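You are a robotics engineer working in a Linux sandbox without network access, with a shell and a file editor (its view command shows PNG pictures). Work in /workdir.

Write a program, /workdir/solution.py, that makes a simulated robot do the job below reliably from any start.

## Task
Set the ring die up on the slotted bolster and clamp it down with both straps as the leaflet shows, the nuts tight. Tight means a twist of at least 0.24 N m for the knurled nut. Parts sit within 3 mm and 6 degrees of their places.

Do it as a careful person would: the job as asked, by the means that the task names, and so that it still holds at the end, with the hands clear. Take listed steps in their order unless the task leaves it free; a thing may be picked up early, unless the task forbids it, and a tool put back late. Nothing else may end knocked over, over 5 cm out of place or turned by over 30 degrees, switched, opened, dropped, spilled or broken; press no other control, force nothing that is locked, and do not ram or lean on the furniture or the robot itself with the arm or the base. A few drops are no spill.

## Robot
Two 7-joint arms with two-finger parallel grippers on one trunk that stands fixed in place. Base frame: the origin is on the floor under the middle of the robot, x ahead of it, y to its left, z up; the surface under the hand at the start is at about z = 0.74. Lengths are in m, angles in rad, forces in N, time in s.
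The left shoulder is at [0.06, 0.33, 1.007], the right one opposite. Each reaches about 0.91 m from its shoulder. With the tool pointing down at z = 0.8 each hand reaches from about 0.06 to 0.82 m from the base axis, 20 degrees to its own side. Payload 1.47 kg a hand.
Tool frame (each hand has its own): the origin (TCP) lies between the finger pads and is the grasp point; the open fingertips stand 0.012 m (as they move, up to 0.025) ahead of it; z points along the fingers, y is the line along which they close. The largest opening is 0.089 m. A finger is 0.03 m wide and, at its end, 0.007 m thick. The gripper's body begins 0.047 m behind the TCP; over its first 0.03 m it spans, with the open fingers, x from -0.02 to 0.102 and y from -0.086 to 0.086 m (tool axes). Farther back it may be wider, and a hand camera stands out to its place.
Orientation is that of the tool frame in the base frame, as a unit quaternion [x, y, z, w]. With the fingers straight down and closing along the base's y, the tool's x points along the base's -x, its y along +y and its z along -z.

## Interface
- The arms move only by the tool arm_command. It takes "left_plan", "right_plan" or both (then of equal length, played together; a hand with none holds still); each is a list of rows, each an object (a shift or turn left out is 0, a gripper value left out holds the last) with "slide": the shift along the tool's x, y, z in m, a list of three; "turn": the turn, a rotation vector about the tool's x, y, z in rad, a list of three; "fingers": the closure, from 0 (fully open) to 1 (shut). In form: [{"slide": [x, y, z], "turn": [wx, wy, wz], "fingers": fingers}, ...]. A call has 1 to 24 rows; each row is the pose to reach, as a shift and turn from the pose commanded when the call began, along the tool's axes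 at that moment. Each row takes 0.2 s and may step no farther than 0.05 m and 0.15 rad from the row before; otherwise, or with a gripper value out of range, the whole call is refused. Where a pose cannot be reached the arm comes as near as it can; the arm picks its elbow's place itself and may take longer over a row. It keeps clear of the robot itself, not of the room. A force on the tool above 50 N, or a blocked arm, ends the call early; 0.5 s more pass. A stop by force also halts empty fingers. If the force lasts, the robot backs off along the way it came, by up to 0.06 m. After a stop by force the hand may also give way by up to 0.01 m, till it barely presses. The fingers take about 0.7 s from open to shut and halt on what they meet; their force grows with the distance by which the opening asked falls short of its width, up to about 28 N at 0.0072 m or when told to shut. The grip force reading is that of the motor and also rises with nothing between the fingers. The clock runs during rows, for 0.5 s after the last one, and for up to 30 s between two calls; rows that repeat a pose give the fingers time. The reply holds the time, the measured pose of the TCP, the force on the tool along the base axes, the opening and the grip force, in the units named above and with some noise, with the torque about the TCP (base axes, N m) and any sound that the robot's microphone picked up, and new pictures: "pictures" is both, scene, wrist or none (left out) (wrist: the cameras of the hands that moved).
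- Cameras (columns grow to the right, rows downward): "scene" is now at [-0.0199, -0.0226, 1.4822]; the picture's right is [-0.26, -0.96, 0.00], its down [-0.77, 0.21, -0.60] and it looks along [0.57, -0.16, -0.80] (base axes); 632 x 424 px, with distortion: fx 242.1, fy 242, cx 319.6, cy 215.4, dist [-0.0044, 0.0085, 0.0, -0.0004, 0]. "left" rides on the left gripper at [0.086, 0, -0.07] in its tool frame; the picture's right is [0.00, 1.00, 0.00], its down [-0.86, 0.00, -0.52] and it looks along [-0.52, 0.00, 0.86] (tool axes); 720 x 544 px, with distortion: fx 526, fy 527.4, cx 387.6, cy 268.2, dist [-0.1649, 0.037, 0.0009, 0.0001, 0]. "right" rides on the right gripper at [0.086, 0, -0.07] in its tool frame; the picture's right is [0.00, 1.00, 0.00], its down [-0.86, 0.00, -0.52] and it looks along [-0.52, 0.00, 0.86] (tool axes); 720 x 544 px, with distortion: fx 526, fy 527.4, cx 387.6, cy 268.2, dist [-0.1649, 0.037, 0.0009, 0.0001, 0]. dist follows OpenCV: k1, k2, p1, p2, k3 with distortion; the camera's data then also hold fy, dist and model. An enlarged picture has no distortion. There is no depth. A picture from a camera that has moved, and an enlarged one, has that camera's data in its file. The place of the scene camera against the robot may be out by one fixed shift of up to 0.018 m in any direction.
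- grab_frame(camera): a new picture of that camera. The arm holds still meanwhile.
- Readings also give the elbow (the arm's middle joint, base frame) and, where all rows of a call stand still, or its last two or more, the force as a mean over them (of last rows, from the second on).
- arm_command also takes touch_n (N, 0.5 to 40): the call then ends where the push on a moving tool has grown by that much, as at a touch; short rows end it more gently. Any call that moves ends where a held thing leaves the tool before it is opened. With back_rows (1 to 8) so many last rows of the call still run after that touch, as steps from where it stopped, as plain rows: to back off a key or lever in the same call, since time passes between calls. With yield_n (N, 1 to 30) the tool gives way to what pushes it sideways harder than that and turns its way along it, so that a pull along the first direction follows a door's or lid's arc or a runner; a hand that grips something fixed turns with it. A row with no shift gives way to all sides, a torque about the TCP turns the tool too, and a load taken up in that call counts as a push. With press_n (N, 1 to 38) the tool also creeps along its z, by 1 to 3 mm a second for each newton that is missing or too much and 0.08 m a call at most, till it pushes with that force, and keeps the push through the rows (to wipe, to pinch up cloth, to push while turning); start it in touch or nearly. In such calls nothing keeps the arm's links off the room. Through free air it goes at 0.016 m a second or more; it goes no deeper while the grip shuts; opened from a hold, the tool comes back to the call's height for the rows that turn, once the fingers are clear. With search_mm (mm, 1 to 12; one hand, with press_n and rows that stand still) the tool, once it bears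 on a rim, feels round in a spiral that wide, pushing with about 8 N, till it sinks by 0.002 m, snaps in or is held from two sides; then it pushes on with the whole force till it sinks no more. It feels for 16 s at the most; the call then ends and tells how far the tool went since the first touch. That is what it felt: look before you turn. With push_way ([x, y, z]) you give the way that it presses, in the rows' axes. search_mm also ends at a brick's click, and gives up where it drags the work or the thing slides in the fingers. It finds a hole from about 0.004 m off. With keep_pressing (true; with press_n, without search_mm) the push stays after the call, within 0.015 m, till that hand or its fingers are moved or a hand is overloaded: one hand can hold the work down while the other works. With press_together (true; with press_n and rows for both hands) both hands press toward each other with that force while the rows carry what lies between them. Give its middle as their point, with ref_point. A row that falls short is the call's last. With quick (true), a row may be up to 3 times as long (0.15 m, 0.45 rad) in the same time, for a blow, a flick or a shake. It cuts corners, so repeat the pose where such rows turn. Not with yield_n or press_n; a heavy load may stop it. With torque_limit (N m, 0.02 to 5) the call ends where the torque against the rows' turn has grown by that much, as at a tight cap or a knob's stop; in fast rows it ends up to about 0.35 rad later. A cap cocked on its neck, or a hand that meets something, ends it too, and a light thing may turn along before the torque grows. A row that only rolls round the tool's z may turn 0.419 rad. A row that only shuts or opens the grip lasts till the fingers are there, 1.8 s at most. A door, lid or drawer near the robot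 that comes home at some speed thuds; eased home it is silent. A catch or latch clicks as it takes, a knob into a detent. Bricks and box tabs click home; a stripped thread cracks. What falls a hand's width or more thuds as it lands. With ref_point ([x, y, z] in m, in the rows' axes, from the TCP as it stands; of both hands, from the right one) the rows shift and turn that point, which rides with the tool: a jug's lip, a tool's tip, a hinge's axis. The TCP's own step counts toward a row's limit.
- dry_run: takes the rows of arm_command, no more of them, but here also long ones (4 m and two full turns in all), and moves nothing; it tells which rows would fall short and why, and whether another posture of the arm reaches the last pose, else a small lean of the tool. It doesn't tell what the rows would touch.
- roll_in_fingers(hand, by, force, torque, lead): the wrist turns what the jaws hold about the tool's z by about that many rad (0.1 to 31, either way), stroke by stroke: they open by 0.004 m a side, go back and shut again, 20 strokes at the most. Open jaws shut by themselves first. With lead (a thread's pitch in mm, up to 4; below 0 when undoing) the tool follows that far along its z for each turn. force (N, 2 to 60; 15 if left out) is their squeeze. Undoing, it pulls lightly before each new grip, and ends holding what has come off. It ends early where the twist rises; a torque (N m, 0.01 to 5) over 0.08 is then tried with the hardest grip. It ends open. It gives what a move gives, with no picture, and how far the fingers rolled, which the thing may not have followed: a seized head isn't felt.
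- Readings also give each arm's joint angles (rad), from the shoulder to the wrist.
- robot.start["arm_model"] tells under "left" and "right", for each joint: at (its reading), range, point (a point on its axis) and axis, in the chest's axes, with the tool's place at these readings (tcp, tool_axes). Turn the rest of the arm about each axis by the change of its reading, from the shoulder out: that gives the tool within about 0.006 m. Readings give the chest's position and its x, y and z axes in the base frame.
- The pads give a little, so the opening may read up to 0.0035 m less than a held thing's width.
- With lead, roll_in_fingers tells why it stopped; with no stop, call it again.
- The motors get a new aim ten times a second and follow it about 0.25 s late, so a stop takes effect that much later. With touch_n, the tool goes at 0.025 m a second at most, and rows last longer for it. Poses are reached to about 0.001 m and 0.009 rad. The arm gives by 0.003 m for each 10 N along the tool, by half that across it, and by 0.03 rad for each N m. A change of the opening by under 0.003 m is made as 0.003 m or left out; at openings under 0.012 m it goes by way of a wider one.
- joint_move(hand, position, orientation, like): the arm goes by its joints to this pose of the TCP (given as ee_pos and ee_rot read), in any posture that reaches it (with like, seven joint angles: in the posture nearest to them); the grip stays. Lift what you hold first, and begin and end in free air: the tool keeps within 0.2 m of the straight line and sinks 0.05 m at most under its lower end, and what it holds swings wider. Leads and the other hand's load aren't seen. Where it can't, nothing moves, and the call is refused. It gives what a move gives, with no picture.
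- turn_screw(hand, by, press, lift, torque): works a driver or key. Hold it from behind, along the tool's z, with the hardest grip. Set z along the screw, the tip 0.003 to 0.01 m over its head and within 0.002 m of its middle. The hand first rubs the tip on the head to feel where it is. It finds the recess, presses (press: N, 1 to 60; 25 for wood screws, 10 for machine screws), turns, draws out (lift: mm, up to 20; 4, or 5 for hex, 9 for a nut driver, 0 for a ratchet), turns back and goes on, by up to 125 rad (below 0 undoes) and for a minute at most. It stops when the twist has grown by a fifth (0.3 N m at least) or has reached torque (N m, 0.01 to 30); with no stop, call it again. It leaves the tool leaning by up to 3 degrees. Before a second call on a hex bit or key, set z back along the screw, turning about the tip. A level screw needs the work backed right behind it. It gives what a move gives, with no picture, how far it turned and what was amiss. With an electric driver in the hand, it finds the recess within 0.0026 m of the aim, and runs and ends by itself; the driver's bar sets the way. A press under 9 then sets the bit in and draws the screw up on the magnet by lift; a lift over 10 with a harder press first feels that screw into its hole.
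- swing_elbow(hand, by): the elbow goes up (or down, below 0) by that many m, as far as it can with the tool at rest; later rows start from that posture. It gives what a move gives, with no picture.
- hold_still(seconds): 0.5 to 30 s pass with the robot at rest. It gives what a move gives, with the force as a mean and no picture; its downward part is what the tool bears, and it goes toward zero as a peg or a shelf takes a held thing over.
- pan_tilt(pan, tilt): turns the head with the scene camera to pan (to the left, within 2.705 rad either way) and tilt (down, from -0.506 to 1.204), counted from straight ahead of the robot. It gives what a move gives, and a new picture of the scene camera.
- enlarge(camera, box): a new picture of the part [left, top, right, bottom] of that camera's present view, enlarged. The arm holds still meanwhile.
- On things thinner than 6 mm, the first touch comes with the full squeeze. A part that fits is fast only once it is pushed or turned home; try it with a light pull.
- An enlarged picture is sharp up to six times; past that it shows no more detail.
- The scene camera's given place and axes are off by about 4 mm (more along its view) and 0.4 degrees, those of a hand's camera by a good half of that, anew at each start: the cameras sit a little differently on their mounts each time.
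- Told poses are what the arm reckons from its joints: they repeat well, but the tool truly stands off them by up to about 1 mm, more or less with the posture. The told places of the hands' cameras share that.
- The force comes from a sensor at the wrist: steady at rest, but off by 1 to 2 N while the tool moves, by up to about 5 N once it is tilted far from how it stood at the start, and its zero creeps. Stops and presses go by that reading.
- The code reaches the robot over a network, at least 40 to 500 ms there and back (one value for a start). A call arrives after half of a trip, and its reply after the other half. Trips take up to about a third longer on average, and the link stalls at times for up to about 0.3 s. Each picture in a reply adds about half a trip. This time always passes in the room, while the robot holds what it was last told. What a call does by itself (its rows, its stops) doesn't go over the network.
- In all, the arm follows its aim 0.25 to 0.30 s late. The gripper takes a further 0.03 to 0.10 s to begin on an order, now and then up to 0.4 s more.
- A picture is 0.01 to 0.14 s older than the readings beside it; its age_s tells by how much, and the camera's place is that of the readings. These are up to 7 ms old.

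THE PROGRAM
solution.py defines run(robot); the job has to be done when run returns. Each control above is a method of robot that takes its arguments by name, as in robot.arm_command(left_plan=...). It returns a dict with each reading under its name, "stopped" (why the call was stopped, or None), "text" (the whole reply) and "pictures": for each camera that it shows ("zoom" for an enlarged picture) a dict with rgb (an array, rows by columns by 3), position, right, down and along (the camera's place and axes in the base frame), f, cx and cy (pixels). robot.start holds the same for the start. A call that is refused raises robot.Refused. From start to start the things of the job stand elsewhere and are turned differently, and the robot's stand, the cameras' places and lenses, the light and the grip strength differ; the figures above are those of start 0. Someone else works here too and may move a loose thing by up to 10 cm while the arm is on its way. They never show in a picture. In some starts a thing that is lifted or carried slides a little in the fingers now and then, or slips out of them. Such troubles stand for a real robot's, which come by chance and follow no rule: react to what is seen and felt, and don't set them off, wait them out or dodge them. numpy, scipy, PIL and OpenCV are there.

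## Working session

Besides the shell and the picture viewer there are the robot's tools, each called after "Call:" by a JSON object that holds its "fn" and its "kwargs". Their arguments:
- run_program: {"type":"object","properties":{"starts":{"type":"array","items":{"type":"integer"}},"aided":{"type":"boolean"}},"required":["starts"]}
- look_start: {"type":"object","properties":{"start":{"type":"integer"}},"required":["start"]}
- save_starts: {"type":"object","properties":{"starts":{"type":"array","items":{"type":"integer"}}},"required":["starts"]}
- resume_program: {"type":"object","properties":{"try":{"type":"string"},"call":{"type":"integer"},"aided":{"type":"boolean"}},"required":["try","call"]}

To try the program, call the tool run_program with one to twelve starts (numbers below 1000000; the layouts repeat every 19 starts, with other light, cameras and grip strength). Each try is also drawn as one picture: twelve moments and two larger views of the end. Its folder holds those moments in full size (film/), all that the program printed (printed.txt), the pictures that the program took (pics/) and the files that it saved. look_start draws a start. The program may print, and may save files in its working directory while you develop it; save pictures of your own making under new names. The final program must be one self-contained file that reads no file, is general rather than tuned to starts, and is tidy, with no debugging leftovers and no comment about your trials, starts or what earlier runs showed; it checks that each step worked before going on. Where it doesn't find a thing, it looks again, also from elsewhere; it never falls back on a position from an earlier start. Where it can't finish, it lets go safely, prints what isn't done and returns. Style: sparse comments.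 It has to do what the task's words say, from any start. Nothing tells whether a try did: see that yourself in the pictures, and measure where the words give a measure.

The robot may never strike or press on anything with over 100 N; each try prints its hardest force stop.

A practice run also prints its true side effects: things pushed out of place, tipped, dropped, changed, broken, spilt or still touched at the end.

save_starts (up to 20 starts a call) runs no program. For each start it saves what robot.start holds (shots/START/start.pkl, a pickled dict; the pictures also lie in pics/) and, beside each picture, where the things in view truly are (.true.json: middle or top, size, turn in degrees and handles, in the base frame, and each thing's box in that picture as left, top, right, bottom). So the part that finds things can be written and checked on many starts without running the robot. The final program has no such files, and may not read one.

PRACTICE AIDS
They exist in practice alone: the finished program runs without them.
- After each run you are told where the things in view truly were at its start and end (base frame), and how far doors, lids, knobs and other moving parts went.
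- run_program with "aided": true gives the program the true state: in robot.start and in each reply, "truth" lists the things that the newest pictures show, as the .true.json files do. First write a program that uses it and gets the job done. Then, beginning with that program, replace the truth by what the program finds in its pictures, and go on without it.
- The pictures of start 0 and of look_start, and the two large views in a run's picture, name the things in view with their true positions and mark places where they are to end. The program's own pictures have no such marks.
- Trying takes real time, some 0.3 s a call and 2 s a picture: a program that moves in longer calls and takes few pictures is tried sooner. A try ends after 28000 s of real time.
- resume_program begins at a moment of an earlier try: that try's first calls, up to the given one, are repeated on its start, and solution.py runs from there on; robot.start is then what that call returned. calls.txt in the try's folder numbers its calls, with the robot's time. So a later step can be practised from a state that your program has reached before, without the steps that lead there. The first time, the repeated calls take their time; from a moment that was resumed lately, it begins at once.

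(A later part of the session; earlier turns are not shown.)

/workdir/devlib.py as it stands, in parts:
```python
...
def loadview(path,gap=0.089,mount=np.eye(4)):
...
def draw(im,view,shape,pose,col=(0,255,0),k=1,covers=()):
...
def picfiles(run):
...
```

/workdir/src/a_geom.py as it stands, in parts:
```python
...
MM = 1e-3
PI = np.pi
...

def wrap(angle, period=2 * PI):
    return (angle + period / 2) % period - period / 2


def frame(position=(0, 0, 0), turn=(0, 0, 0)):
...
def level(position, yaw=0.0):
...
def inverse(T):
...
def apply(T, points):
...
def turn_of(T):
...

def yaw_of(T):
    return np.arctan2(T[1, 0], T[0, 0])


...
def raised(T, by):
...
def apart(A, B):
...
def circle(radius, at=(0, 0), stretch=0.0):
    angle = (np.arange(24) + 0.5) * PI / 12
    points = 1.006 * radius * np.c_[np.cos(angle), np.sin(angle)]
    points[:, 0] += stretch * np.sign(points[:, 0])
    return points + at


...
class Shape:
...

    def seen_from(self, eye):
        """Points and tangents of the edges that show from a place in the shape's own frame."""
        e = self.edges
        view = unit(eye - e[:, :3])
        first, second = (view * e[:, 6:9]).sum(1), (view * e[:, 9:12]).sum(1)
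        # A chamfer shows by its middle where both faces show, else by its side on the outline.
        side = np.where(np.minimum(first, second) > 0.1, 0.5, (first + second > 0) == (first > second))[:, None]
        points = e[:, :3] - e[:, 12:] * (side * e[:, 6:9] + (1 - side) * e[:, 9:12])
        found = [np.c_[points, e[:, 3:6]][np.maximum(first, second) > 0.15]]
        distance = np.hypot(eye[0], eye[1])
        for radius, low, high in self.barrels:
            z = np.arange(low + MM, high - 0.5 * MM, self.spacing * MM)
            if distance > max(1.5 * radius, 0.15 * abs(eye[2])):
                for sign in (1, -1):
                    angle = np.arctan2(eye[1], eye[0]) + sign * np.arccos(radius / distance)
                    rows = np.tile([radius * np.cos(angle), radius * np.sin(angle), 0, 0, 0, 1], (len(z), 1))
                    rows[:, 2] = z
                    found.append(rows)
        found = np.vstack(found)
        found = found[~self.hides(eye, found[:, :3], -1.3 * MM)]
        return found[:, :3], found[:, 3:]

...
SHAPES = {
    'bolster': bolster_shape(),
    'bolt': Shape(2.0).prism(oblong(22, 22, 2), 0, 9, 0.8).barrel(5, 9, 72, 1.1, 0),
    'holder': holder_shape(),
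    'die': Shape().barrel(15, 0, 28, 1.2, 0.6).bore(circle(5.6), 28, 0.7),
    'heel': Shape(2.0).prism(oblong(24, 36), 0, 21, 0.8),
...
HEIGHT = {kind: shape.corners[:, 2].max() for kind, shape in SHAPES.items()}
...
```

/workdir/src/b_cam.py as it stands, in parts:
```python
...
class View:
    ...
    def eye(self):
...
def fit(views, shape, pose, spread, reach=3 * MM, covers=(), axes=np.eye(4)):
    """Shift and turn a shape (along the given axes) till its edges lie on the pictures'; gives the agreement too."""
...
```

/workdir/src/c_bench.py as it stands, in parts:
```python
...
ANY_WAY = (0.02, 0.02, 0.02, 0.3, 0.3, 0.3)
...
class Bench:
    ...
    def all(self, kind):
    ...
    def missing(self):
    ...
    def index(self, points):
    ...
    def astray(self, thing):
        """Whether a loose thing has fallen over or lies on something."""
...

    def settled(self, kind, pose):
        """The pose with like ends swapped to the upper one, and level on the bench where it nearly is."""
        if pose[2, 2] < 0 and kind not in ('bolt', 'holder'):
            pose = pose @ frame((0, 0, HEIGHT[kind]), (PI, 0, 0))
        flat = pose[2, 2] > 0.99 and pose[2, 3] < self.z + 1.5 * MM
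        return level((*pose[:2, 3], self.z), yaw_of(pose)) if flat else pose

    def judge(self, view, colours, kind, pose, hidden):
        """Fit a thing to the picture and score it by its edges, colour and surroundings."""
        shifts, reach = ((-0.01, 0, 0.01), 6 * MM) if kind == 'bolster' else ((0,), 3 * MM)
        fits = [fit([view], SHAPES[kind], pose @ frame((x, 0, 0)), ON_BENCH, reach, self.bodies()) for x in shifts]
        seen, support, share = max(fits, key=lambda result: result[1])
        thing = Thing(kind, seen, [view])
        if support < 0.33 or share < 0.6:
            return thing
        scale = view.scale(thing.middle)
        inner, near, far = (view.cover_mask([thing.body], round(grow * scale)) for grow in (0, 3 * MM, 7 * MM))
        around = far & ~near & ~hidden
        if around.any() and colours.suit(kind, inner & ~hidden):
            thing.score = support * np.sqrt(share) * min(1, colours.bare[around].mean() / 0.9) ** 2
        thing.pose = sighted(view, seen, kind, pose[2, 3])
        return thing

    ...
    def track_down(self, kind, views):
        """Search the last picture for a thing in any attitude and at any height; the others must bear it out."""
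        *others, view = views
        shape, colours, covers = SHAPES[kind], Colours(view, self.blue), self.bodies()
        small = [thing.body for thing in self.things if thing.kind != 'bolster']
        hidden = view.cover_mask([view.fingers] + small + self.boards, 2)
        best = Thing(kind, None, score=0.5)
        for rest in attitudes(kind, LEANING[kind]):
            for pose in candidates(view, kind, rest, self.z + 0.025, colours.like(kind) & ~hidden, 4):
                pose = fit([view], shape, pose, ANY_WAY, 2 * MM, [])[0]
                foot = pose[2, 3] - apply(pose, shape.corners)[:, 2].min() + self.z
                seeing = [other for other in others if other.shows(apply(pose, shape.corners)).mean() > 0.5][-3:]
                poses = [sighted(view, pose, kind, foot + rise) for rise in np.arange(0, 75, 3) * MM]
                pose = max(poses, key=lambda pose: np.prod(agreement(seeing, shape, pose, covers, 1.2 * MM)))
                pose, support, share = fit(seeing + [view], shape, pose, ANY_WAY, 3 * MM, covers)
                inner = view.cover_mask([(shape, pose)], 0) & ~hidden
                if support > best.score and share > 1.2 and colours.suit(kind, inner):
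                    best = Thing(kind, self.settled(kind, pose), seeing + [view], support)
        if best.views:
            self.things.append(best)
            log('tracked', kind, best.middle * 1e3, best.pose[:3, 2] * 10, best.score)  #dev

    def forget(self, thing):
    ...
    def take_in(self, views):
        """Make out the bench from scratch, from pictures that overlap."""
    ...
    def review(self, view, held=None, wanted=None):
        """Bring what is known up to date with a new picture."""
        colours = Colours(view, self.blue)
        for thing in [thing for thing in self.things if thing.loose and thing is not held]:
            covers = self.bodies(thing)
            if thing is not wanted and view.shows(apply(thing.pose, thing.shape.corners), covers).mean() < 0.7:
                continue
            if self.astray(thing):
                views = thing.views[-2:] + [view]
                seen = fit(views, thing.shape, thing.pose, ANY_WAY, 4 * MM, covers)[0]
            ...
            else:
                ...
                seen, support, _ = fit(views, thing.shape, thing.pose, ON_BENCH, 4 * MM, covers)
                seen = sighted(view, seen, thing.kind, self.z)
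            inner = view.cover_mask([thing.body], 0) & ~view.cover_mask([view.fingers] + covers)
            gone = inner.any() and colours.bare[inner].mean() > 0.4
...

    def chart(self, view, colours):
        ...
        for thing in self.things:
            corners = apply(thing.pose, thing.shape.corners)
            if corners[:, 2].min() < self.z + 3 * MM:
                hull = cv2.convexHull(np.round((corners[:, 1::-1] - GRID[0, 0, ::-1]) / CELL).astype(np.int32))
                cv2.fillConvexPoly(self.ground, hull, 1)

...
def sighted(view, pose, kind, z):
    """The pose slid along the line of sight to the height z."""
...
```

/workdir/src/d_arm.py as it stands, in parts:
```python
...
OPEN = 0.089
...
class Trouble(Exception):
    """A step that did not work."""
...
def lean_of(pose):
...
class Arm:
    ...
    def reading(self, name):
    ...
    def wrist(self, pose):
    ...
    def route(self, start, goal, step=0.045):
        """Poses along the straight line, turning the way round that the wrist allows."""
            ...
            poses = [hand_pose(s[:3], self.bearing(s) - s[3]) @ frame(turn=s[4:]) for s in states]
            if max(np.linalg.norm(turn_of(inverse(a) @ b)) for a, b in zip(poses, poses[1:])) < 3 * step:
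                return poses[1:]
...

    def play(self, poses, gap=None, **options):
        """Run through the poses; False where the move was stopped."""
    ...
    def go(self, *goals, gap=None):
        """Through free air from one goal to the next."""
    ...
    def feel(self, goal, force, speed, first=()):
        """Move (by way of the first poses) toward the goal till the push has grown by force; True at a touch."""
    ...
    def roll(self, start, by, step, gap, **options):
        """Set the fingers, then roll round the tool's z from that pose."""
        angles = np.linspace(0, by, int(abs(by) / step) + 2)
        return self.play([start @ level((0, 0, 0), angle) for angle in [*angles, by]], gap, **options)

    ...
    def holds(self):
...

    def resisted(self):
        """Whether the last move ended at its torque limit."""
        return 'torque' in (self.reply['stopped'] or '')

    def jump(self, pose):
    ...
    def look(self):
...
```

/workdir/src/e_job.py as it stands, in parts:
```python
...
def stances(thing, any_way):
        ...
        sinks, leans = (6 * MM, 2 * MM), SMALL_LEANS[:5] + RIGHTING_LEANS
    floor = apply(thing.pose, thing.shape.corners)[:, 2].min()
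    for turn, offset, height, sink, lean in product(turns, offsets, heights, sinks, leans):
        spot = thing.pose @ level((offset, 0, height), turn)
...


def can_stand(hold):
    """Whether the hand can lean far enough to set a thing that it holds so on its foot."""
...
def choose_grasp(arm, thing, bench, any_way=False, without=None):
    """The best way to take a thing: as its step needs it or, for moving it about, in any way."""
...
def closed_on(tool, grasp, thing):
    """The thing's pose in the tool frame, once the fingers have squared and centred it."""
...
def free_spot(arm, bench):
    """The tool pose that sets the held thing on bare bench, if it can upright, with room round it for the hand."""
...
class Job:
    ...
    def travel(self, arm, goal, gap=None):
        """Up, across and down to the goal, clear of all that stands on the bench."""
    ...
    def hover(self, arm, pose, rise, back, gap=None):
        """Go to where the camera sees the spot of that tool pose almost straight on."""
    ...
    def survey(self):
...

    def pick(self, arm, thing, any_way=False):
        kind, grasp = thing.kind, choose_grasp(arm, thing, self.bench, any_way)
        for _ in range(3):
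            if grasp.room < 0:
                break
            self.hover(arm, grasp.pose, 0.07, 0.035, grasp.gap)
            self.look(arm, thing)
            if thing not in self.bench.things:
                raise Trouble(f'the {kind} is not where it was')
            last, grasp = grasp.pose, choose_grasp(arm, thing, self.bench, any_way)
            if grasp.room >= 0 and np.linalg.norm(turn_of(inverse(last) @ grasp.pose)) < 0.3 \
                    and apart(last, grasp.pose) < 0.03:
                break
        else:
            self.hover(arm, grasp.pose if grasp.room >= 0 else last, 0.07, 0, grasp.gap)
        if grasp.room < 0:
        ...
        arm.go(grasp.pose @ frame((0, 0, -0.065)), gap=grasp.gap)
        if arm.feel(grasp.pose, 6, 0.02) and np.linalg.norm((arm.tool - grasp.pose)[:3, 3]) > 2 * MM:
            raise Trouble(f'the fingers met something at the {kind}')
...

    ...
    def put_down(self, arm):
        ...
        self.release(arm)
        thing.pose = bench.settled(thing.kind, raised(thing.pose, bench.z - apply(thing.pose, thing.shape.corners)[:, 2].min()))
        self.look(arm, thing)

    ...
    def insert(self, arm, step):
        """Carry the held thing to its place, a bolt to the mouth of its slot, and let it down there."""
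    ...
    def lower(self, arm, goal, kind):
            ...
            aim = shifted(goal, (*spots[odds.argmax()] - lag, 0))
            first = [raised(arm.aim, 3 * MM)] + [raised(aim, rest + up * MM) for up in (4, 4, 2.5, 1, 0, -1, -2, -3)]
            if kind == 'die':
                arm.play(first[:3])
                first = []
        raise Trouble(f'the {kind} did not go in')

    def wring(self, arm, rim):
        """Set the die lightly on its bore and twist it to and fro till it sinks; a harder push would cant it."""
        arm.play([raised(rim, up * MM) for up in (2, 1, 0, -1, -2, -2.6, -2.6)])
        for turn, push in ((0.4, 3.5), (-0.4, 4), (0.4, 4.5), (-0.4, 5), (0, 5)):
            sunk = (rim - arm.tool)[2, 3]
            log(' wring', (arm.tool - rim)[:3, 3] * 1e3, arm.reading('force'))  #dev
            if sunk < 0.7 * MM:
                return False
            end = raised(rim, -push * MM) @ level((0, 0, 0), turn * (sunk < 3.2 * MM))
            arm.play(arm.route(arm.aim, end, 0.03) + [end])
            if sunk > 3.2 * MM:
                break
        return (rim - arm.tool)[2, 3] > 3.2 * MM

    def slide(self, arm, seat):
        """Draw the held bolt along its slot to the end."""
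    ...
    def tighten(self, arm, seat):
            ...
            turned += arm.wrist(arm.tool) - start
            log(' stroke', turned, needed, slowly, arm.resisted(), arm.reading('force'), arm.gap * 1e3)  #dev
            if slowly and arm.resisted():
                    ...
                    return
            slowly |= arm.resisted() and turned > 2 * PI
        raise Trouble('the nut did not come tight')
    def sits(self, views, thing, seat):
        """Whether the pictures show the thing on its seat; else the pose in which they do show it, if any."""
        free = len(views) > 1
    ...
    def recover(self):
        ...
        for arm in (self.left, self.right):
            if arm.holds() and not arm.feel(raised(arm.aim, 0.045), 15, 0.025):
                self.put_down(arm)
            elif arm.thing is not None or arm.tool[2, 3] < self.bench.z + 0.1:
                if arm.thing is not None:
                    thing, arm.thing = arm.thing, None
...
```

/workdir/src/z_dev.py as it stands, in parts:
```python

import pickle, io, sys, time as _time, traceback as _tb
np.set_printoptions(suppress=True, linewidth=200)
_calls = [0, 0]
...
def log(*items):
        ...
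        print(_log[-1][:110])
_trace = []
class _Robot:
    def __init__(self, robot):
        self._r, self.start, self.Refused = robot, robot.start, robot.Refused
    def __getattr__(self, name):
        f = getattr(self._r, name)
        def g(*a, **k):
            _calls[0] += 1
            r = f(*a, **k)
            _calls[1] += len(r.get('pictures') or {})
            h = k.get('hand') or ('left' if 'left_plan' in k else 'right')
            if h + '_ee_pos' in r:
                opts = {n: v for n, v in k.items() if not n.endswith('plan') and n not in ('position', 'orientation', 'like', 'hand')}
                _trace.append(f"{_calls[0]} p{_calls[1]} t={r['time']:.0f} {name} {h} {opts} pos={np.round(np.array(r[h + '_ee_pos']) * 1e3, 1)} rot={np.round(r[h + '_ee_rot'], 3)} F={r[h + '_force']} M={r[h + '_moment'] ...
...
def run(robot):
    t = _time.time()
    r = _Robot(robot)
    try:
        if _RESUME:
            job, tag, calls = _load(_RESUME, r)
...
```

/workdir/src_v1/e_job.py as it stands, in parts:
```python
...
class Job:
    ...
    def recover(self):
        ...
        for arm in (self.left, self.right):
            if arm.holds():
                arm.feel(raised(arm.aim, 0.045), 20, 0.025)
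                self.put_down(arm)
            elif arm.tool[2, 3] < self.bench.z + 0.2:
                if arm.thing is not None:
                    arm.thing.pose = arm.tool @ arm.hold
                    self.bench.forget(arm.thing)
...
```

```bash
cd /workdir && python3 - <<'E'
p='src/e_job.py'; s=open(p).read()
a=s.index("    def pick(self"); b=s.index("        if arm.feel(grasp.pose, 6")
s=s[:a]+'''    def pick(self, arm, thing, any_way=False):
        kind, last = thing.kind, None
        for looks in range(4):
            grasp = choose_grasp(arm, thing, self.bench, any_way)
            if grasp.room < 0:
                raise Trouble(f'there is no room for the fingers at the {kind}')
            if looks == 3 or (looks and apart(last, grasp.pose) < 0.02 and angle(inverse(last) @ grasp.pose) < 0.3):
                break
            self.hover(arm, grasp.pose, 0.07, 0.035, grasp.gap)
            self.look(arm, thing)
            if thing not in self.bench.things:
                raise Trouble(f'the {kind} is not where it was')
            last = grasp.pose
        self.travel(arm, grasp.pose @ frame((0, 0, -0.065)), grasp.gap)
'''+s[b:]
a=s.index("    def wring(self"); b=s.index("    def slide(self")
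s=s[:a]+'''    def wring(self, arm, rim):
        """Set the die lightly on its bore and twist it to and fro till it sinks; a harder push would cant it."""
        arm.play([raised(rim, up * MM) for up in (2, 1, 0, -1, -2, -2.6, -2.6)])
        for turn, push in ((0.4, 3.5), (-0.4, 4), (0.4, 4.5), (-0.4, 5), (0.4, 5)):
            log(' wring', (arm.tool - rim)[:3, 3] * 1e3, arm.reading('force'))  #dev
            if not 0.9 * MM < (rim - arm.tool)[2, 3] < 3.2 * MM:
                break
            end = raised(rim, -push * MM) @ level((0, 0, 0), turn)
            arm.play(arm.route(arm.aim, end, 0.03) + [end])
        return (rim - arm.tool)[2, 3] > 3.2 * MM

'''+s[b:]
s=s.replace('''            first = [raised(arm.aim, 3 * MM)] + [raised(aim, rest + up * MM) for up in (4, 4, 2.5, 1, 0, -1, -2, -3)]
            if kind == 'die':
                arm.play(first[:3])
                first = []
''','''            if kind == 'die':
                arm.go(raised(arm.tool, 6 * MM), raised(aim, entry + 4 * MM))
            else:
                first = [raised(arm.aim, 3 * MM)] + [raised(aim, rest + up * MM) for up in (4, 4, 2.5, 1, 0, -1, -2, -3)]
''')
s=s.replace("slowly |= arm.resisted() and turned > 2 * PI","slowly |= arm.resisted() and stroke > 0")
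s=s.replace("arm.resisted()","arm.stopped_by('torque')")
s=s.replace('''            if arm.holds() and not arm.feel(raised(arm.aim, 0.045), 15, 0.025):
                self.put_down(arm)
            elif arm.thing is not None or arm.tool[2, 3] < self.bench.z + 0.1:
''','''            if arm.holds():
                arm.feel(raised(arm.aim, 0.045), 15, 0.025)
            if arm.holds() and not arm.stopped_by('force'):
                self.put_down(arm)
            elif arm.thing is not None or arm.tool[2, 3] < self.bench.z + 0.2:
''')
s=s.replace('''        thing.pose = bench.settled(thing.kind, raised(thing.pose, bench.z - apply(thing.pose, thing.shape.corners)[:, 2].min()))
''','''        thing.pose = bench.settled(thing.kind, thing.pose, 0.03)
''')
s=s.replace('''        return support > 0.45 and np.linalg.norm(off[:3, 3]) < (2.9 if free else 2.3) * MM and \\
            np.linalg.norm(turn_of(off)) < np.radians(5)
''','''        return support > 0.45 and np.linalg.norm(off[:3, 3]) < (2.9 if free else 2.3) * MM and angle(off) < 0.09
''')
s=s.replace("Whether the pictures show the thing on its seat; else the pose in which they do show it, if any.","Whether the pictures show the thing on its seat; it takes two to tell its height and tilt.")
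s=s.replace("    floor = apply(thing.pose, thing.shape.corners)[:, 2].min()\n","    floor = thing.shape.bottom(thing.pose)\n")
open(p,'w').write(s)

p='src/d_arm.py'; s=open(p).read()
s=s.replace('''    def resisted(self):
        """Whether the last move ended at its torque limit."""
        return 'torque' in (self.reply['stopped'] or '')
''','''    def stopped_by(self, cause):
        return cause in (self.reply['stopped'] or '')
''')
s=s.replace("np.linalg.norm(turn_of(inverse(a) @ b))","angle(inverse(a) @ b)")
s=s.replace("start @ level((0, 0, 0), angle) for angle in [*angles, by]]","start @ level((0, 0, 0), turn) for turn in [*turns, by]]").replace("angles = np.linspace(0, by","turns = np.linspace(0, by")
open(p,'w').write(s)

p='src/a_geom.py'; s=open(p).read()
s=s.replace('''def yaw_of(T):''','''def angle(T):
    return np.linalg.norm(turn_of(T))


def yaw_of(T):''')
s=s.replace("def wrap(angle, period=2 * PI):\n    return (angle + period","def wrap(turn, period=2 * PI):\n    return (turn + period")
s=s.replace('''    angle = (np.arange(24) + 0.5) * PI / 12
    points = 1.006 * radius * np.c_[np.cos(angle), np.sin(angle)]''','''    turns = (np.arange(24) + 0.5) * PI / 12
    points = 1.006 * radius * np.c_[np.cos(turns), np.sin(turns)]''')
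s=s.replace('''                    angle = np.arctan2(eye[1], eye[0]) + sign * np.arccos(radius / distance)
                    rows = np.tile([radius * np.cos(angle), radius * np.sin(angle), 0, 0, 0, 1], (len(z), 1))''','''                    turn = np.arctan2(eye[1], eye[0]) + sign * np.arccos(radius / distance)
                    rows = np.tile([radius * np.cos(turn), radius * np.sin(turn), 0, 0, 0, 1], (len(z), 1))''')
s=s.replace('''    def seen_from(self, eye):''','''    def bottom(self, pose):
        return apply(pose, self.corners)[:, 2].min()

    def seen_from(self, eye):''')
open(p,'w').write(s)

p='src/c_bench.py'; s=open(p).read()
a=s.index("    def settled"); b=s.index("    def judge")
s=s[:a]+'''    def settled(self, kind, pose, within=1.5 * MM):
        """The pose with the upper of two like ends on top, and brought down to the bench where it is that near."""
        if pose[2, 2] < -0.2 and kind not in ('bolt', 'holder'):
            pose = pose @ frame((0, 0, HEIGHT[kind]), (PI, 0, 0))
        over = SHAPES[kind].bottom(pose) - self.z
        if over > within:
            return pose
        return level((*pose[:2, 3], self.z), yaw_of(pose)) if pose[2, 2] > 0.99 else raised(pose, -over)

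'''+s[b:]
s=s.replace("foot = pose[2, 3] - apply(pose, shape.corners)[:, 2].min() + self.z","foot = self.z + pose[2, 3] - shape.bottom(pose)")
s=s.replace("pose = fit([view], shape, pose, ANY_WAY, 2 * MM, [])[0]","pose = fit([view], shape, pose, ANY_WAY, 2 * MM)[0]")
s=s.replace("            if self.astray(thing):\n                views = thing.views[-2:]","            if self.astray(thing) and thing.views:\n                views = thing.views[-2:]")
s=s.replace("seen = sighted(view, seen, thing.kind, self.z)\n","seen = sighted(view, seen, thing.kind, thing.pose[2, 3])\n")
s=s.replace('''            corners = apply(thing.pose, thing.shape.corners)
            if corners[:, 2].min() < self.z + 3 * MM:
''','''            if thing.shape.bottom(thing.pose) < self.z + 3 * MM:
                corners = apply(thing.pose, thing.shape.corners)
''')
open(p,'w').write(s)

p='src/z_dev.py'; s=open(p).read()
s=s.replace('''            r = f(*a, **k)
''','''            drop = _armed[0] and name == 'arm_command' and 'pictures' not in k
            if drop:
                _armed[0] = False
                rows = k['right_plan']
                at = int(_rng.integers(2, len(rows)))
                rows[at]['fingers'] = max(0, 1 - (_job[0].right.gap + 0.012) / OPEN)
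                k['right_plan'] = rows[:at + 2]
                log('DROP', _job[0].right.thing.kind, at, len(rows))
            r = f(*a, **k)
            if drop:
                r['stopped'] = 'the held thing left the tool'
            if r.get('pictures') and 'truth' in r:
                open('truth.txt', 'a').write(json.dumps([_calls[1] + 1, [[t['name'], t['centre'], t['yaw'], t['tilt']] for t in r['truth'] if 'centre' in t and 'yaw' in t and 'tilt' in t]]) + '\\n')
''')
s=s.replace("import pickle, io, sys,","import json, pickle, io, sys,")
s=s.replace("_trace = []\n",'''_trace = []
_armed, _job, _dropped, _DROP, _SEED, _rng = [False], [None], set(), {}, 0, None
_insert = Job.insert
def _hooked(self, arm, step):
    _job[0] = self
    _armed[0] = step not in _dropped and _rng.random() < _DROP.get(step[0], 0)
    _dropped.add(step)
    try:
        return _insert(self, arm, step)
    finally:
        _armed[0] = False
Job.insert = _hooked
''')
s=s.replace("    r = _Robot(robot)\n","    r = _Robot(robot)\n    globals()['_rng'] = np.random.default_rng([_SEED, int(abs(sum(robot.start['right_ee_pos'])) * 1e4)])\n")
open(p,'w').write(s)
E
cat > dropall.py <<'E'
_DROP = {'bolt': 0.8, 'holder': 0.5, 'die': 1, 'heel': 0.7, 'strap': 0.5, 'washer': 0.5, 'nut': 0.5}
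_SEED = 1
E
./build.sh exp dropall.py
cat > /tmp/t2.py <<'E'
import sys; sys.path.insert(0,'/workdir')
from devlib import *
import time
# offline smoke test on the fallen bolt of 020_start18
views,parts,truth=survey(18)
b=Bench(); t=time.time(); b.take_in(views); print('take_in',time.time()-t,b.missing())
mount=frame((-0.5e-3,0.6e-3,2.8e-3),(0.6e-3,1.4e-3,-0.5e-3)); b.z=0.7406
fs=picfiles('020_start18')
bolt=min(b.all('bolt'),key=lambda t:apart(t.pose,frame((0.521,0.168,0)))); b.forget(bolt)
vs=[loadview(fs[p-1],0.089,mount) for p in (20,21,22)]
t=time.time(); b.track_down('bolt',vs); print('track',time.time()-t); print(_log)
th=b.all('bolt')[-1]
ims=[draw(v.rgb.copy(),v,th.shape,th.pose) for v in vs[1:]]
cv2.imwrite('dbg/a.png',np.hstack(ims)[...,::-1])
class R: start={'stopped':None,'right_ee_pos':[.5,0,1],'right_ee_rot':[0,1,0,0],'right_finger_gap':.089,'left_ee_pos':[.5,0,1],'left_ee_rot':[0,1,0,0],'left_finger_gap':.089}
for hand in ('right','left'):
    arm=Arm(R,hand); t=time.time(); g=choose_grasp(arm,th,b,True); print(hand,time.time()-t,g.merit,g.room,lean_of(g.pose),arm.wrist(g.pose),g.pose[:3,3])
    arm.thing,arm.hold,arm.tool=th,closed_on(g.pose,g,th),g.pose; arm.gap=0.01
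    print(np.abs(arm.hold-inverse(g.pose)@th.pose).max(),can_stand(arm.hold))
    t=time.time(); p=free_spot(arm,b); print(time.time()-t,p[:3,3],lean_of(p),arm.wrist(p))
E
cd /tmp && rm -f log.txt; cd /workdir; export OMP_NUM_THREADS=1 OPENBLAS_NUM_THREADS=1; python3 /tmp/t2.py; rm -f log.txt
```

```text
1615 solution.py
take_in 12.311834335327148 []
track 8.29392409324646Traceback (most recent call last):
  File "/tmp/t2.py", line 11, in <module>
    t=time.time(); b.track_down('bolt',vs); print('track',time.time()-t); print(_log)
                                                                                ^^^^
NameError: name '_log' is not defined. Did you mean: 'log'?
```

```bash
cd /workdir; export OMP_NUM_THREADS=1 OPENBLAS_NUM_THREADS=1; sed -i 's/print(_log)/print(open("log.txt").read())/' /tmp/t2.py; python3 /tmp/t2.py; rm -f log.txt
```

```text
take_in 12.737372875213623 []
track 9.325651168823242
0 p0 lost bolt [523.3 170.7 740. ]
0 p0 tracked bolt [562.7 217.  749.7] [ 0.6 10.  -0.8] 0.50

right 0.09807038307189941 0.007058899564888461 0.005999999999999999 [-0.   0.2  0. ] -0.694423427758061 [0.56214176 0.20731601 0.76973829]
3.660266534311063e-16 False
0.38902711868286133 [0.44913147 0.18706507 0.76973829] [-0.   0.2  0. ] -2.420595706427923
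left 0.1402127742767334 0.015964010686927398 0.005999999999999999 [ 0.   -0.56 -0.  ] -1.7020086146722773 [0.56366783 0.23399052 0.77159136]
2.220446049250313e-16 True
0.23093366622924805 [0.45103362 0.20649029 0.79175711] [0.         1.09199156 0.        ] 0.7734496220785854
```

View /workdir/dbg/a.png

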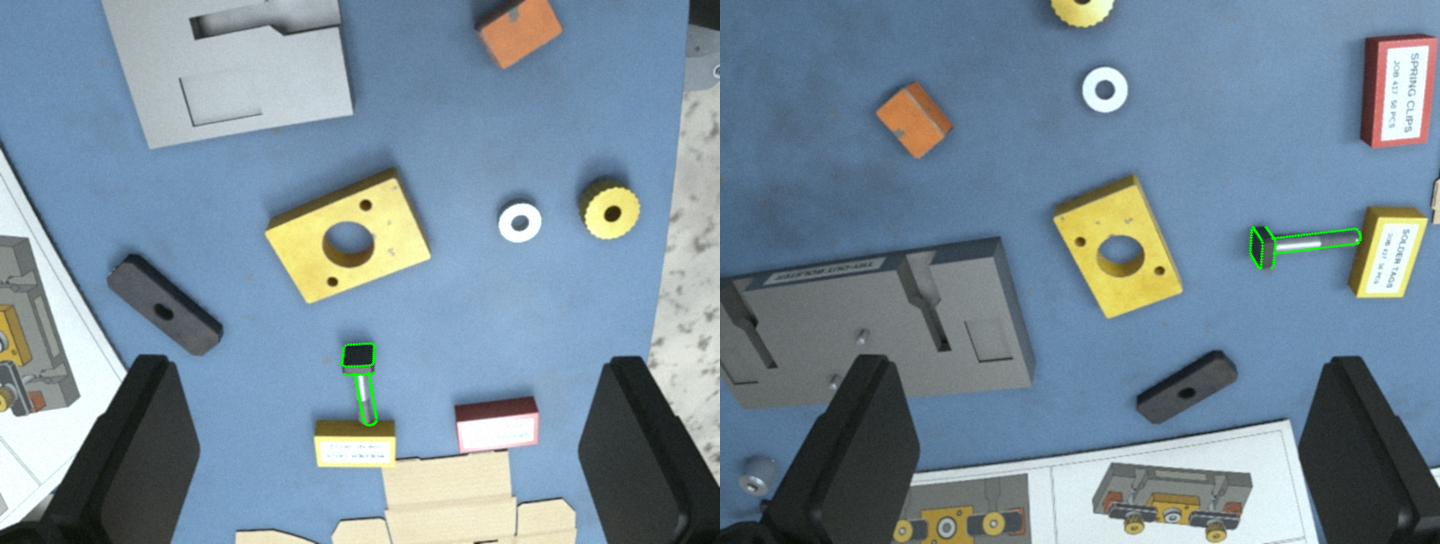

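Call:
{"fn": "run_program", "kwargs": {"starts": [0,1,3,6,16,17], "aided": true}}

```text
start 0: the program ran to its end; ended at 175 s after 80 calls; force stops 0; side effects: none; picture: runs/023_start0/film.png
truly, at the start (base frame, m): die holder middle [0.394, 0.029, 0.749], turned -177.0 degrees; ring die middle [0.642, -0.453, 0.754], turned -49.0 degrees; tee bolt middle [0.653, 0.113, 0.776], turned 169.0 degrees; heel block middle [0.496, -0.267, 0.75], turned 18.0 degrees; clamp strap middle [0.708, -0.179, 0.746], turned -113.0 degrees; thick washer middle [0.431, -0.127, 0.744], turned -36.0 degrees; tee bolt middle [0.392, -0.213, 0.776], turned -178.0 degrees; heel block middle [0.497, -0.202, 0.75], turned -131.0 degrees; clamp strap middle [0.516, -0.519, 0.746], turned 171.0 degrees; thick washer middle [0.697, -0.458, 0.744], turned -119.0 degrees; knurled nut middle [0.482, 0.046, 0.749], turned -2.0 degrees; knurled nut middle [0.533, -0.387, 0.749], turned -107.0 degrees; slotted bolster middle [0.589, -0.16, 0.76], turned -90.0 degrees; clip carton middle [0.468, 0.22, 0.749], turned 0.0 degrees; tag carton middle [0.578, 0.22, 0.749], turned 0.0 degrees; brown mailer right inner wall middle [0.512, 0.291, 0.741], turned to 0.0 degrees (shut 90.0, open 0.0)
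truly, at the end (base frame, m): die holder middle [0.394, 0.029, 0.749], turned -177.0 degrees; ring die middle [0.642, -0.453, 0.754], turned -49.0 degrees; tee bolt middle [0.653, 0.113, 0.776], turned 169.0 degrees; heel block middle [0.496, -0.267, 0.75], turned 18.0 degrees; clamp strap middle [0.708, -0.179, 0.746], turned -113.0 degrees; thick washer middle [0.431, -0.127, 0.744], turned -36.0 degrees; tee bolt middle [0.598, -0.232, 0.784], turned -89.0 degrees; heel block middle [0.497, -0.202, 0.75], turned -131.0 degrees; clamp strap middle [0.516, -0.519, 0.746], turned 171.0 degrees; knurled nut middle [0.482, 0.046, 0.749], turned -2.0 degrees; knurled nut middle [0.533, -0.387, 0.749], turned -107.0 degrees; slotted bolster middle [0.589, -0.16, 0.76], turned -90.0 degrees; leaflet middle [0.878, -0.211, 0.873], turned -84.0 degrees; brown mailer front wall middle [0.421, 0.49, 0.741], turned to 0.0 degrees (shut 90.0, open 0.0); brown mailer left front ear middle [0.422, 0.611, 0.741], turned to -0.0 degrees (shut 90.0, open 0.0); brown mailer right front ear middle [0.422, 0.369, 0.741], turned to -0.0 degrees (shut 90.0, open 0.0)
truly, parts that move: brown mailer right inner wall turns from 90 (shut) to 0 (open) degrees: 0 at the start, 0 to 0 on the way, 0 at the end; brown mailer front wall turns from 90 (shut) to 0 (open) degrees: 0 at the start, 0 to 0 on the way, 0 at the end; brown mailer left front ear turns from 90 (shut) to 0 (open) degrees: -0 at the start, -0 to -0 on the way, -0 at the end; brown mailer right front ear turns from 90 (shut) to 0 (open) degrees: -0 at the start, -0 to -0 on the way, -0 at the end
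Stopped: the right arm fell short.
Stopped: the right arm fell short.
Not done: left bolt, holder, die, right heel, left heel, right strap, left strap, right washer, left washer, right nut, left nut.

start 1: the program ran to its end; ended at 1151 s after 455 calls; force stops 0; side effects: none; picture: runs/023_start1/film.png
truly, at the start (base frame, m): die holder middle [0.383, -0.45, 0.749], turned 107.0 degrees; ring die middle [0.485, -0.356, 0.754], turned -162.0 degrees; tee bolt middle [0.67, -0.168, 0.776], turned 93.0 degrees; heel block middle [0.442, -0.219, 0.75], turned 33.0 degrees; clamp strap middle [0.367, 0.006, 0.746], turned -116.0 degrees; tee bolt middle [0.504, -0.53, 0.776], turned -141.0 degrees; heel block middle [0.515, -0.463, 0.75], turned -93.0 degrees; clamp strap middle [0.609, -0.333, 0.746], turned 171.0 degrees; thick washer middle [0.369, -0.221, 0.744], turned 176.0 degrees; knurled nut middle [0.636, 0.049, 0.749], turned -120.0 degrees; knurled nut middle [0.67, -0.254, 0.749], turned 100.0 degrees; slotted bolster middle [0.539, -0.16, 0.76], turned -90.0 degrees; clip carton middle [0.418, 0.22, 0.749], turned 0.0 degrees; tag carton middle [0.528, 0.22, 0.749], turned 0.0 degrees; ear defenders middle [0.1, -0.85, 1.001], turned 170.0 degrees; leaflet middle [0.821, -0.149, 0.873], turned -88.0 degrees
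truly, at the end (base frame, m): die holder middle [0.548, -0.16, 0.777], turned 90.0 degrees; tee bolt middle [0.548, -0.232, 0.785], turned 87.0 degrees; heel block middle [0.549, -0.054, 0.775], turned 90.0 degrees; clamp strap middle [0.548, -0.231, 0.792], turned -90.0 degrees; thick washer middle [0.548, -0.088, 0.802], turned -175.0 degrees; tee bolt middle [0.548, -0.088, 0.785], turned -92.0 degrees; clamp strap middle [0.548, -0.088, 0.792], turned -90.0 degrees; thick washer middle [0.549, -0.231, 0.802], turned 147.0 degrees; knurled nut middle [0.548, -0.232, 0.815], turned -154.0 degrees; brown mailer front wall middle [0.371, 0.49, 0.741], turned to 0.0 degrees (shut 90.0, open 0.0); brown mailer left front ear middle [0.372, 0.611, 0.741], turned to -0.0 degrees (shut 90.0, open 0.0); brown mailer right front ear middle [0.372, 0.369, 0.741], turned to -0.0 degrees (shut 90.0, open 0.0); brown mailer middle [0.462, 0.49, 0.741], turned -90.0 degrees; brown mailer left outer wall middle [0.462, 0.62, 0.741], turned to -0.0 degrees (shut 90.0, open 0.0); brown mailer right outer wall middle [0.462, 0.36, 0.741], turned to -0.0 degrees (shut 90.0, open 0.0); slotted bolster middle [0.539, -0.16, 0.76], turned -90.0 degrees
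truly, parts that move: brown mailer front wall turns from 90 (shut) to 0 (open) degrees: 0 at the start, 0 to 0 on the way, 0 at the end; brown mailer left front ear turns from 90 (shut) to 0 (open) degrees: -0 at the start, -0 to -0 on the way, -0 at the end; brown mailer right front ear turns from 90 (shut) to 0 (open) degrees: -0 at the start, -0 to -0 on the way, -0 at the end; brown mailer left outer wall turns from 90 (shut) to 0 (open) degrees: -0 at the start, -0 to -0 on the way, -0 at the end; brown mailer right outer wall turns from 90 (shut) to 0 (open) degrees: -0 at the start, -0 to -0 on the way, -0 at the end; brown mailer right inner wall turns from 90 (shut) to 0 (open) degrees: 0 at the start, 0 to 0 on the way, 0 at the end; brown mailer right back ear turns from 90 (shut) to 0 (open) degrees: 0 at the start, 0 to 0 on the way, 0 at the end; brown mailer right lid wing turns from 90 (shut) to 0 (open) degrees: 0 at the start, 0 to 0 on the way, 0 at the end
451 p106 DONE
The die is set up and clamped.

start 3: the program ran to its end; ended at 1075 s after 490 calls; force stops 0; side effects: none; picture: runs/023_start3/film.png
truly, at the start (base frame, m): die holder middle [0.408, -0.206, 0.749], turned -102.0 degrees; ring die middle [0.457, -0.418, 0.754], turned -48.0 degrees; tee bolt middle [0.652, -0.283, 0.776], turned -164.0 degrees; heel block middle [0.368, 0.006, 0.75], turned 111.0 degrees; clamp strap middle [0.483, 0.022, 0.746], turned -111.0 degrees; tee bolt middle [0.65, -0.389, 0.776], turned -106.0 degrees; heel block middle [0.516, -0.446, 0.75], turned -132.0 degrees; clamp strap middle [0.36, -0.396, 0.746], turned -126.0 degrees; thick washer middle [0.427, -0.499, 0.744], turned -169.0 degrees; knurled nut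 middle [0.645, -0.035, 0.749], turned -57.0 degrees; knurled nut middle [0.493, -0.543, 0.749], turned -112.0 degrees; slotted bolster middle [0.539, -0.21, 0.76], turned -90.0 degrees; clip carton middle [0.418, 0.17, 0.749], turned 0.0 degrees; tag carton middle [0.528, 0.17, 0.749], turned 0.0 degrees; brown mailer right inner wall middle [0.462, 0.241, 0.741], turned to 0.0 degrees (shut 90.0, open 0.0); leaflet middle [0.804, -0.226, 0.873], turned -91.0 degrees
truly, at the end (base frame, m): die holder middle [0.408, -0.206, 0.749], turned -102.0 degrees; ring die middle [0.457, -0.418, 0.754], turned -48.0 degrees; tee bolt middle [0.652, -0.283, 0.776], turned -164.0 degrees; heel block middle [0.368, 0.006, 0.75], turned 111.0 degrees; clamp strap middle [0.483, 0.022, 0.746], turned -111.0 degrees; tee bolt middle [0.603, -0.407, 0.748], turned -120.0 degrees; heel block middle [0.516, -0.446, 0.75], turned -132.0 degrees; clamp strap middle [0.36, -0.396, 0.746], turned -126.0 degrees; thick washer middle [0.427, -0.499, 0.744], turned -169.0 degrees; knurled nut middle [0.645, -0.035, 0.749], turned -57.0 degrees; knurled nut middle [0.493, -0.543, 0.749], turned -112.0 degrees; brown mailer front wall middle [0.371, 0.44, 0.741], turned to 0.0 degrees (shut 90.0, open 0.0); brown mailer left front ear middle [0.372, 0.561, 0.741], turned to -0.0 degrees (shut 90.0, open 0.0); brown mailer right front ear middle [0.372, 0.319, 0.741], turned to -0.0 degrees (shut 90.0, open 0.0); brown mailer middle [0.462, 0.44, 0.741], turned -90.0 degrees; brown mailer left outer wall middle [0.462, 0.57, 0.741], turned to -0.0 degrees (shut 90.0, open 0.0)
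truly, parts that move: brown mailer right inner wall turns from 90 (shut) to 0 (open) degrees: 0 at the start, 0 to 0 on the way, 0 at the end; brown mailer front wall turns from 90 (shut) to 0 (open) degrees: 0 at the start, 0 to 0 on the way, 0 at the end; brown mailer left front ear turns from 90 (shut) to 0 (open) degrees: -0 at the start, -0 to -0 on the way, -0 at the end; brown mailer right front ear turns from 90 (shut) to 0 (open) degrees: -0 at the start, -0 to -0 on the way, -0 at the end; brown mailer left outer wall turns from 90 (shut) to 0 (open) degrees: -0 at the start, -0 to -0 on the way, -0 at the end; brown mailer left wall top turns from 90 (shut) to 0 (open) degrees: 0 at the start, 0 to 0 on the way, 0 at the end; brown mailer left inner wall turns from 90 (shut) to 0 (open) degrees: 0 at the start, 0 to 0 on the way, 0 at the end
Stopped: the bolt cannot be taken.
Not done: right bolt, left bolt, holder, die, right heel, left heel, right strap, left strap, right washer, left washer, right nut, left nut.

start 6: the program ran to its end; ended at 884 s after 377 calls; force stops 0; side effects: none; picture: runs/023_start6/film.png
truly, at the start (base frame, m): die holder middle [0.403, -0.177, 0.749], turned -95.0 degrees; ring die middle [0.585, -0.438, 0.754], turned 36.0 degrees; tee bolt middle [0.431, 0.04, 0.776], turned -147.0 degrees; heel block middle [0.731, 0.104, 0.75], turned -151.0 degrees; clamp strap middle [0.715, -0.261, 0.746], turned 65.0 degrees; thick washer middle [0.535, 0.105, 0.744], turned 130.0 degrees; tee bolt middle [0.481, -0.202, 0.776], turned -98.0 degrees; heel block middle [0.682, -0.402, 0.75], turned 79.0 degrees; clamp strap middle [0.641, -0.52, 0.746], turned 169.0 degrees; thick washer middle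 [0.515, -0.484, 0.744], turned -65.0 degrees; knurled nut middle [0.453, -0.063, 0.749], turned 129.0 degrees; knurled nut middle [0.428, -0.45, 0.749], turned -53.0 degrees; slotted bolster middle [0.589, -0.21, 0.76], turned -90.0 degrees; clip carton middle [0.468, 0.17, 0.749], turned 0.0 degrees; tag carton middle [0.578, 0.17, 0.749], turned 0.0 degrees; brown mailer right inner wall middle [0.512, 0.241, 0.741], turned to 0.0 degrees (shut 90.0, open 0.0)
truly, at the end (base frame, m): die holder middle [0.598, -0.21, 0.777], turned -90.0 degrees; heel block middle [0.598, -0.104, 0.775], turned 90.0 degrees; clamp strap middle [0.597, -0.282, 0.792], turned 90.0 degrees; heel block middle [0.598, -0.316, 0.775], turned 90.0 degrees; clamp strap middle [0.598, -0.138, 0.792], turned -90.0 degrees; knurled nut middle [0.598, -0.138, 0.815], turned 167.0 degrees; brown mailer front wall middle [0.421, 0.44, 0.741], turned to 0.0 degrees (shut 90.0, open 0.0); brown mailer left front ear middle [0.422, 0.561, 0.741], turned to -0.0 degrees (shut 90.0, open 0.0); brown mailer right front ear middle [0.422, 0.319, 0.741], turned to -0.0 degrees (shut 90.0, open 0.0); slotted bolster middle [0.589, -0.21, 0.76], turned -90.0 degrees; brown mailer middle [0.512, 0.44, 0.741], turned -90.0 degrees; brown mailer left outer wall middle [0.512, 0.57, 0.741], turned to -0.0 degrees (shut 90.0, open 0.0); brown mailer left inner wall middle [0.512, 0.639, 0.741], turned to 0.0 degrees (shut 90.0, open 0.0)
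truly, parts that move: brown mailer right inner wall turns from 90 (shut) to 0 (open) degrees: 0 at the start, 0 to 0 on the way, 0 at the end; brown mailer front wall turns from 90 (shut) to 0 (open) degrees: 0 at the start, 0 to 0 on the way, 0 at the end; brown mailer left front ear turns from 90 (shut) to 0 (open) degrees: -0 at the start, -0 to -0 on the way, -0 at the end; brown mailer right front ear turns from 90 (shut) to 0 (open) degrees: -0 at the start, -0 to -0 on the way, -0 at the end; brown mailer left outer wall turns from 90 (shut) to 0 (open) degrees: -0 at the start, -0 to -0 on the way, -0 at the end; brown mailer left wall top turns from 90 (shut) to 0 (open) degrees: 0 at the start, 0 to 0 on the way, 0 at the end; brown mailer left inner wall turns from 90 (shut) to 0 (open) degrees: 0 at the start, 0 to 0 on the way, 0 at the end; brown mailer right wall top turns from 90 (shut) to 0 (open) degrees: 0 at the start, 0 to 0 on the way, 0 at the end
375 p85 DONE BUT SHIFTED
Not done: die.

start 16: the program ran to its end; ended at 1457 s after 721 calls; force stops 0; side effects: none; picture: runs/023_start16/film.png
truly, at the start (base frame, m): die holder middle [0.348, -0.29, 0.749], turned 4.0 degrees; ring die middle [0.309, 0.059, 0.754], turned -141.0 degrees; tee bolt middle [0.37, -0.101, 0.776], turned 102.0 degrees; heel block middle [0.606, 0.012, 0.75], turned -152.0 degrees; clamp strap middle [0.426, 0.117, 0.746], turned -57.0 degrees; thick washer middle [0.424, 0.207, 0.744], turned 52.0 degrees; tee bolt middle [0.4, -0.399, 0.776], turned -174.0 degrees; heel block middle [0.379, -0.031, 0.75], turned -164.0 degrees; clamp strap middle [0.59, -0.15, 0.746], turned 76.0 degrees; thick washer middle [0.622, -0.047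, 0.744], turned -124.0 degrees; knurled nut middle [0.292, -0.052, 0.749], turned -19.0 degrees; knurled nut middle [0.449, -0.484, 0.749], turned 112.0 degrees; slotted bolster middle [0.489, -0.11, 0.76], turned -90.0 degrees; clip carton middle [0.368, 0.27, 0.749], turned 0.0 degrees; tag carton middle [0.478, 0.27, 0.749], turned 0.0 degrees; brown mailer right inner wall middle [0.411, 0.341, 0.741], turned to 0.0 degrees (shut 90.0, open 0.0)
truly, at the end (base frame, m): die holder middle [0.498, -0.11, 0.777], turned 90.0 degrees; tee bolt middle [0.498, -0.038, 0.785], turned 177.0 degrees; tee bolt middle [0.498, -0.182, 0.785], turned 177.0 degrees; knurled nut middle [0.498, -0.182, 0.815], turned 149.0 degrees; brown mailer front wall middle [0.321, 0.54, 0.741], turned to 0.0 degrees (shut 90.0, open 0.0); brown mailer middle [0.411, 0.54, 0.741], turned -90.0 degrees; brown mailer left front ear middle [0.322, 0.661, 0.741], turned to -0.0 degrees (shut 90.0, open 0.0); brown mailer right outer wall middle [0.411, 0.41, 0.741], turned to -0.0 degrees (shut 90.0, open 0.0); brown mailer right inner wall middle [0.411, 0.341, 0.741], turned to 0.0 degrees (shut 90.0, open 0.0); brown mailer left outer wall middle [0.411, 0.67, 0.741], turned to -0.0 degrees (shut 90.0, open 0.0); clip carton middle [0.368, 0.27, 0.749], turned 0.0 degrees; brown mailer back wall middle [0.502, 0.54, 0.741], turned to -0.0 degrees (shut 90.0, open 0.0); brown mailer left inner wall middle [0.411, 0.739, 0.741], turned to 0.0 degrees (shut 90.0, open 0.0); slotted bolster middle [0.489, -0.11, 0.76], turned -90.0 degrees
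truly, parts that move: brown mailer right inner wall turns from 90 (shut) to 0 (open) degrees: 0 at the start, 0 to 0 on the way, 0 at the end; brown mailer front wall turns from 90 (shut) to 0 (open) degrees: 0 at the start, 0 to 0 on the way, 0 at the end; brown mailer left front ear turns from 90 (shut) to 0 (open) degrees: -0 at the start, -0 to -0 on the way, -0 at the end; brown mailer right outer wall turns from 90 (shut) to 0 (open) degrees: -0 at the start, -0 to -0 on the way, -0 at the end; brown mailer right front ear turns from 90 (shut) to 0 (open) degrees: -0 at the start, -0 to -0 on the way, -0 at the end; brown mailer right wall top turns from 90 (shut) to 0 (open) degrees: 0 at the start, 0 to 0 on the way, 0 at the end; brown mailer left outer wall turns from 90 (shut) to 0 (open) degrees: -0 at the start, -0 to -0 on the way, -0 at the end; brown mailer back wall turns from 90 (shut) to 0 (open) degrees: -0 at the start, -0 to -0 on the way, -0 at the end
717 p169 DONE
The die is set up and clamped.

start 17: the program ran to its end; ended at 497 s after 140 calls; force stops 0; side effects: none; picture: runs/023_start17/film.png
truly, at the start (base frame, m): die holder middle [0.323, -0.207, 0.749], turned 168.0 degrees; tee bolt middle [0.385, 0.157, 0.776], turned 23.0 degrees; heel block middle [0.617, -0.125, 0.75], turned 75.0 degrees; clamp strap middle [0.368, 0.076, 0.746], turned -78.0 degrees; thick washer middle [0.548, 0.096, 0.744], turned 151.0 degrees; tee bolt middle [0.335, -0.301, 0.776], turned -133.0 degrees; heel block middle [0.533, -0.28, 0.75], turned -52.0 degrees; clamp strap middle [0.536, -0.422, 0.746], turned -132.0 degrees; thick washer middle [0.396, -0.011, 0.744], turned -110.0 degrees; knurled nut middle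 [0.44, 0.208, 0.749], turned 72.0 degrees; knurled nut middle [0.365, -0.355, 0.749], turned -143.0 degrees; slotted bolster middle [0.489, -0.11, 0.76], turned -90.0 degrees; leaflet middle [0.778, -0.018, 0.873], turned -83.0 degrees; tag carton middle [0.478, 0.27, 0.749], turned 0.0 degrees; clip carton middle [0.368, 0.27, 0.749], turned 0.0 degrees
truly, at the end (base frame, m): die holder middle [0.462, -0.354, 0.749], turned 135.0 degrees; tee bolt middle [0.498, -0.182, 0.784], turned -1.0 degrees; heel block middle [0.617, -0.125, 0.75], turned 75.0 degrees; clamp strap middle [0.368, 0.076, 0.746], turned -78.0 degrees; thick washer middle [0.548, 0.096, 0.744], turned 151.0 degrees; tee bolt middle [0.417, -0.172, 0.762], turned -46.0 degrees; heel block middle [0.533, -0.28, 0.75], turned -52.0 degrees; clamp strap middle [0.536, -0.422, 0.746], turned -132.0 degrees; thick washer middle [0.396, -0.011, 0.744], turned -110.0 degrees; knurled nut middle [0.44, 0.208, 0.749], turned 72.0 degrees; knurled nut middle [0.365, -0.355, 0.749], turned -143.0 degrees; brown mailer front wall middle [0.321, 0.54, 0.741], turned to 0.0 degrees (shut 90.0, open 0.0); brown mailer right front ear middle [0.322, 0.419, 0.741], turned to -0.0 degrees (shut 90.0, open 0.0); brown mailer middle [0.411, 0.54, 0.741], turned -90.0 degrees; brown mailer left front ear middle [0.322, 0.661, 0.741], turned to -0.0 degrees (shut 90.0, open 0.0); brown mailer right outer wall middle [0.411, 0.41, 0.741], turned to -0.0 degrees (shut 90.0, open 0.0)
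truly, parts that move: brown mailer front wall turns from 90 (shut) to 0 (open) degrees: 0 at the start, 0 to 0 on the way, 0 at the end; brown mailer right front ear turns from 90 (shut) to 0 (open) degrees: -0 at the start, -0 to -0 on the way, -0 at the end; brown mailer left front ear turns from 90 (shut) to 0 (open) degrees: -0 at the start, -0 to -0 on the way, -0 at the end; brown mailer right outer wall turns from 90 (shut) to 0 (open) degrees: -0 at the start, -0 to -0 on the way, -0 at the end; brown mailer right inner wall turns from 90 (shut) to 0 (open) degrees: 0 at the start, 0 to 0 on the way, 0 at the end
Stopped: the bolt cannot be taken.
Not done: left bolt, holder, die, right heel, left heel, right strap, left strap, right washer, left washer, right nut, left nut.
```

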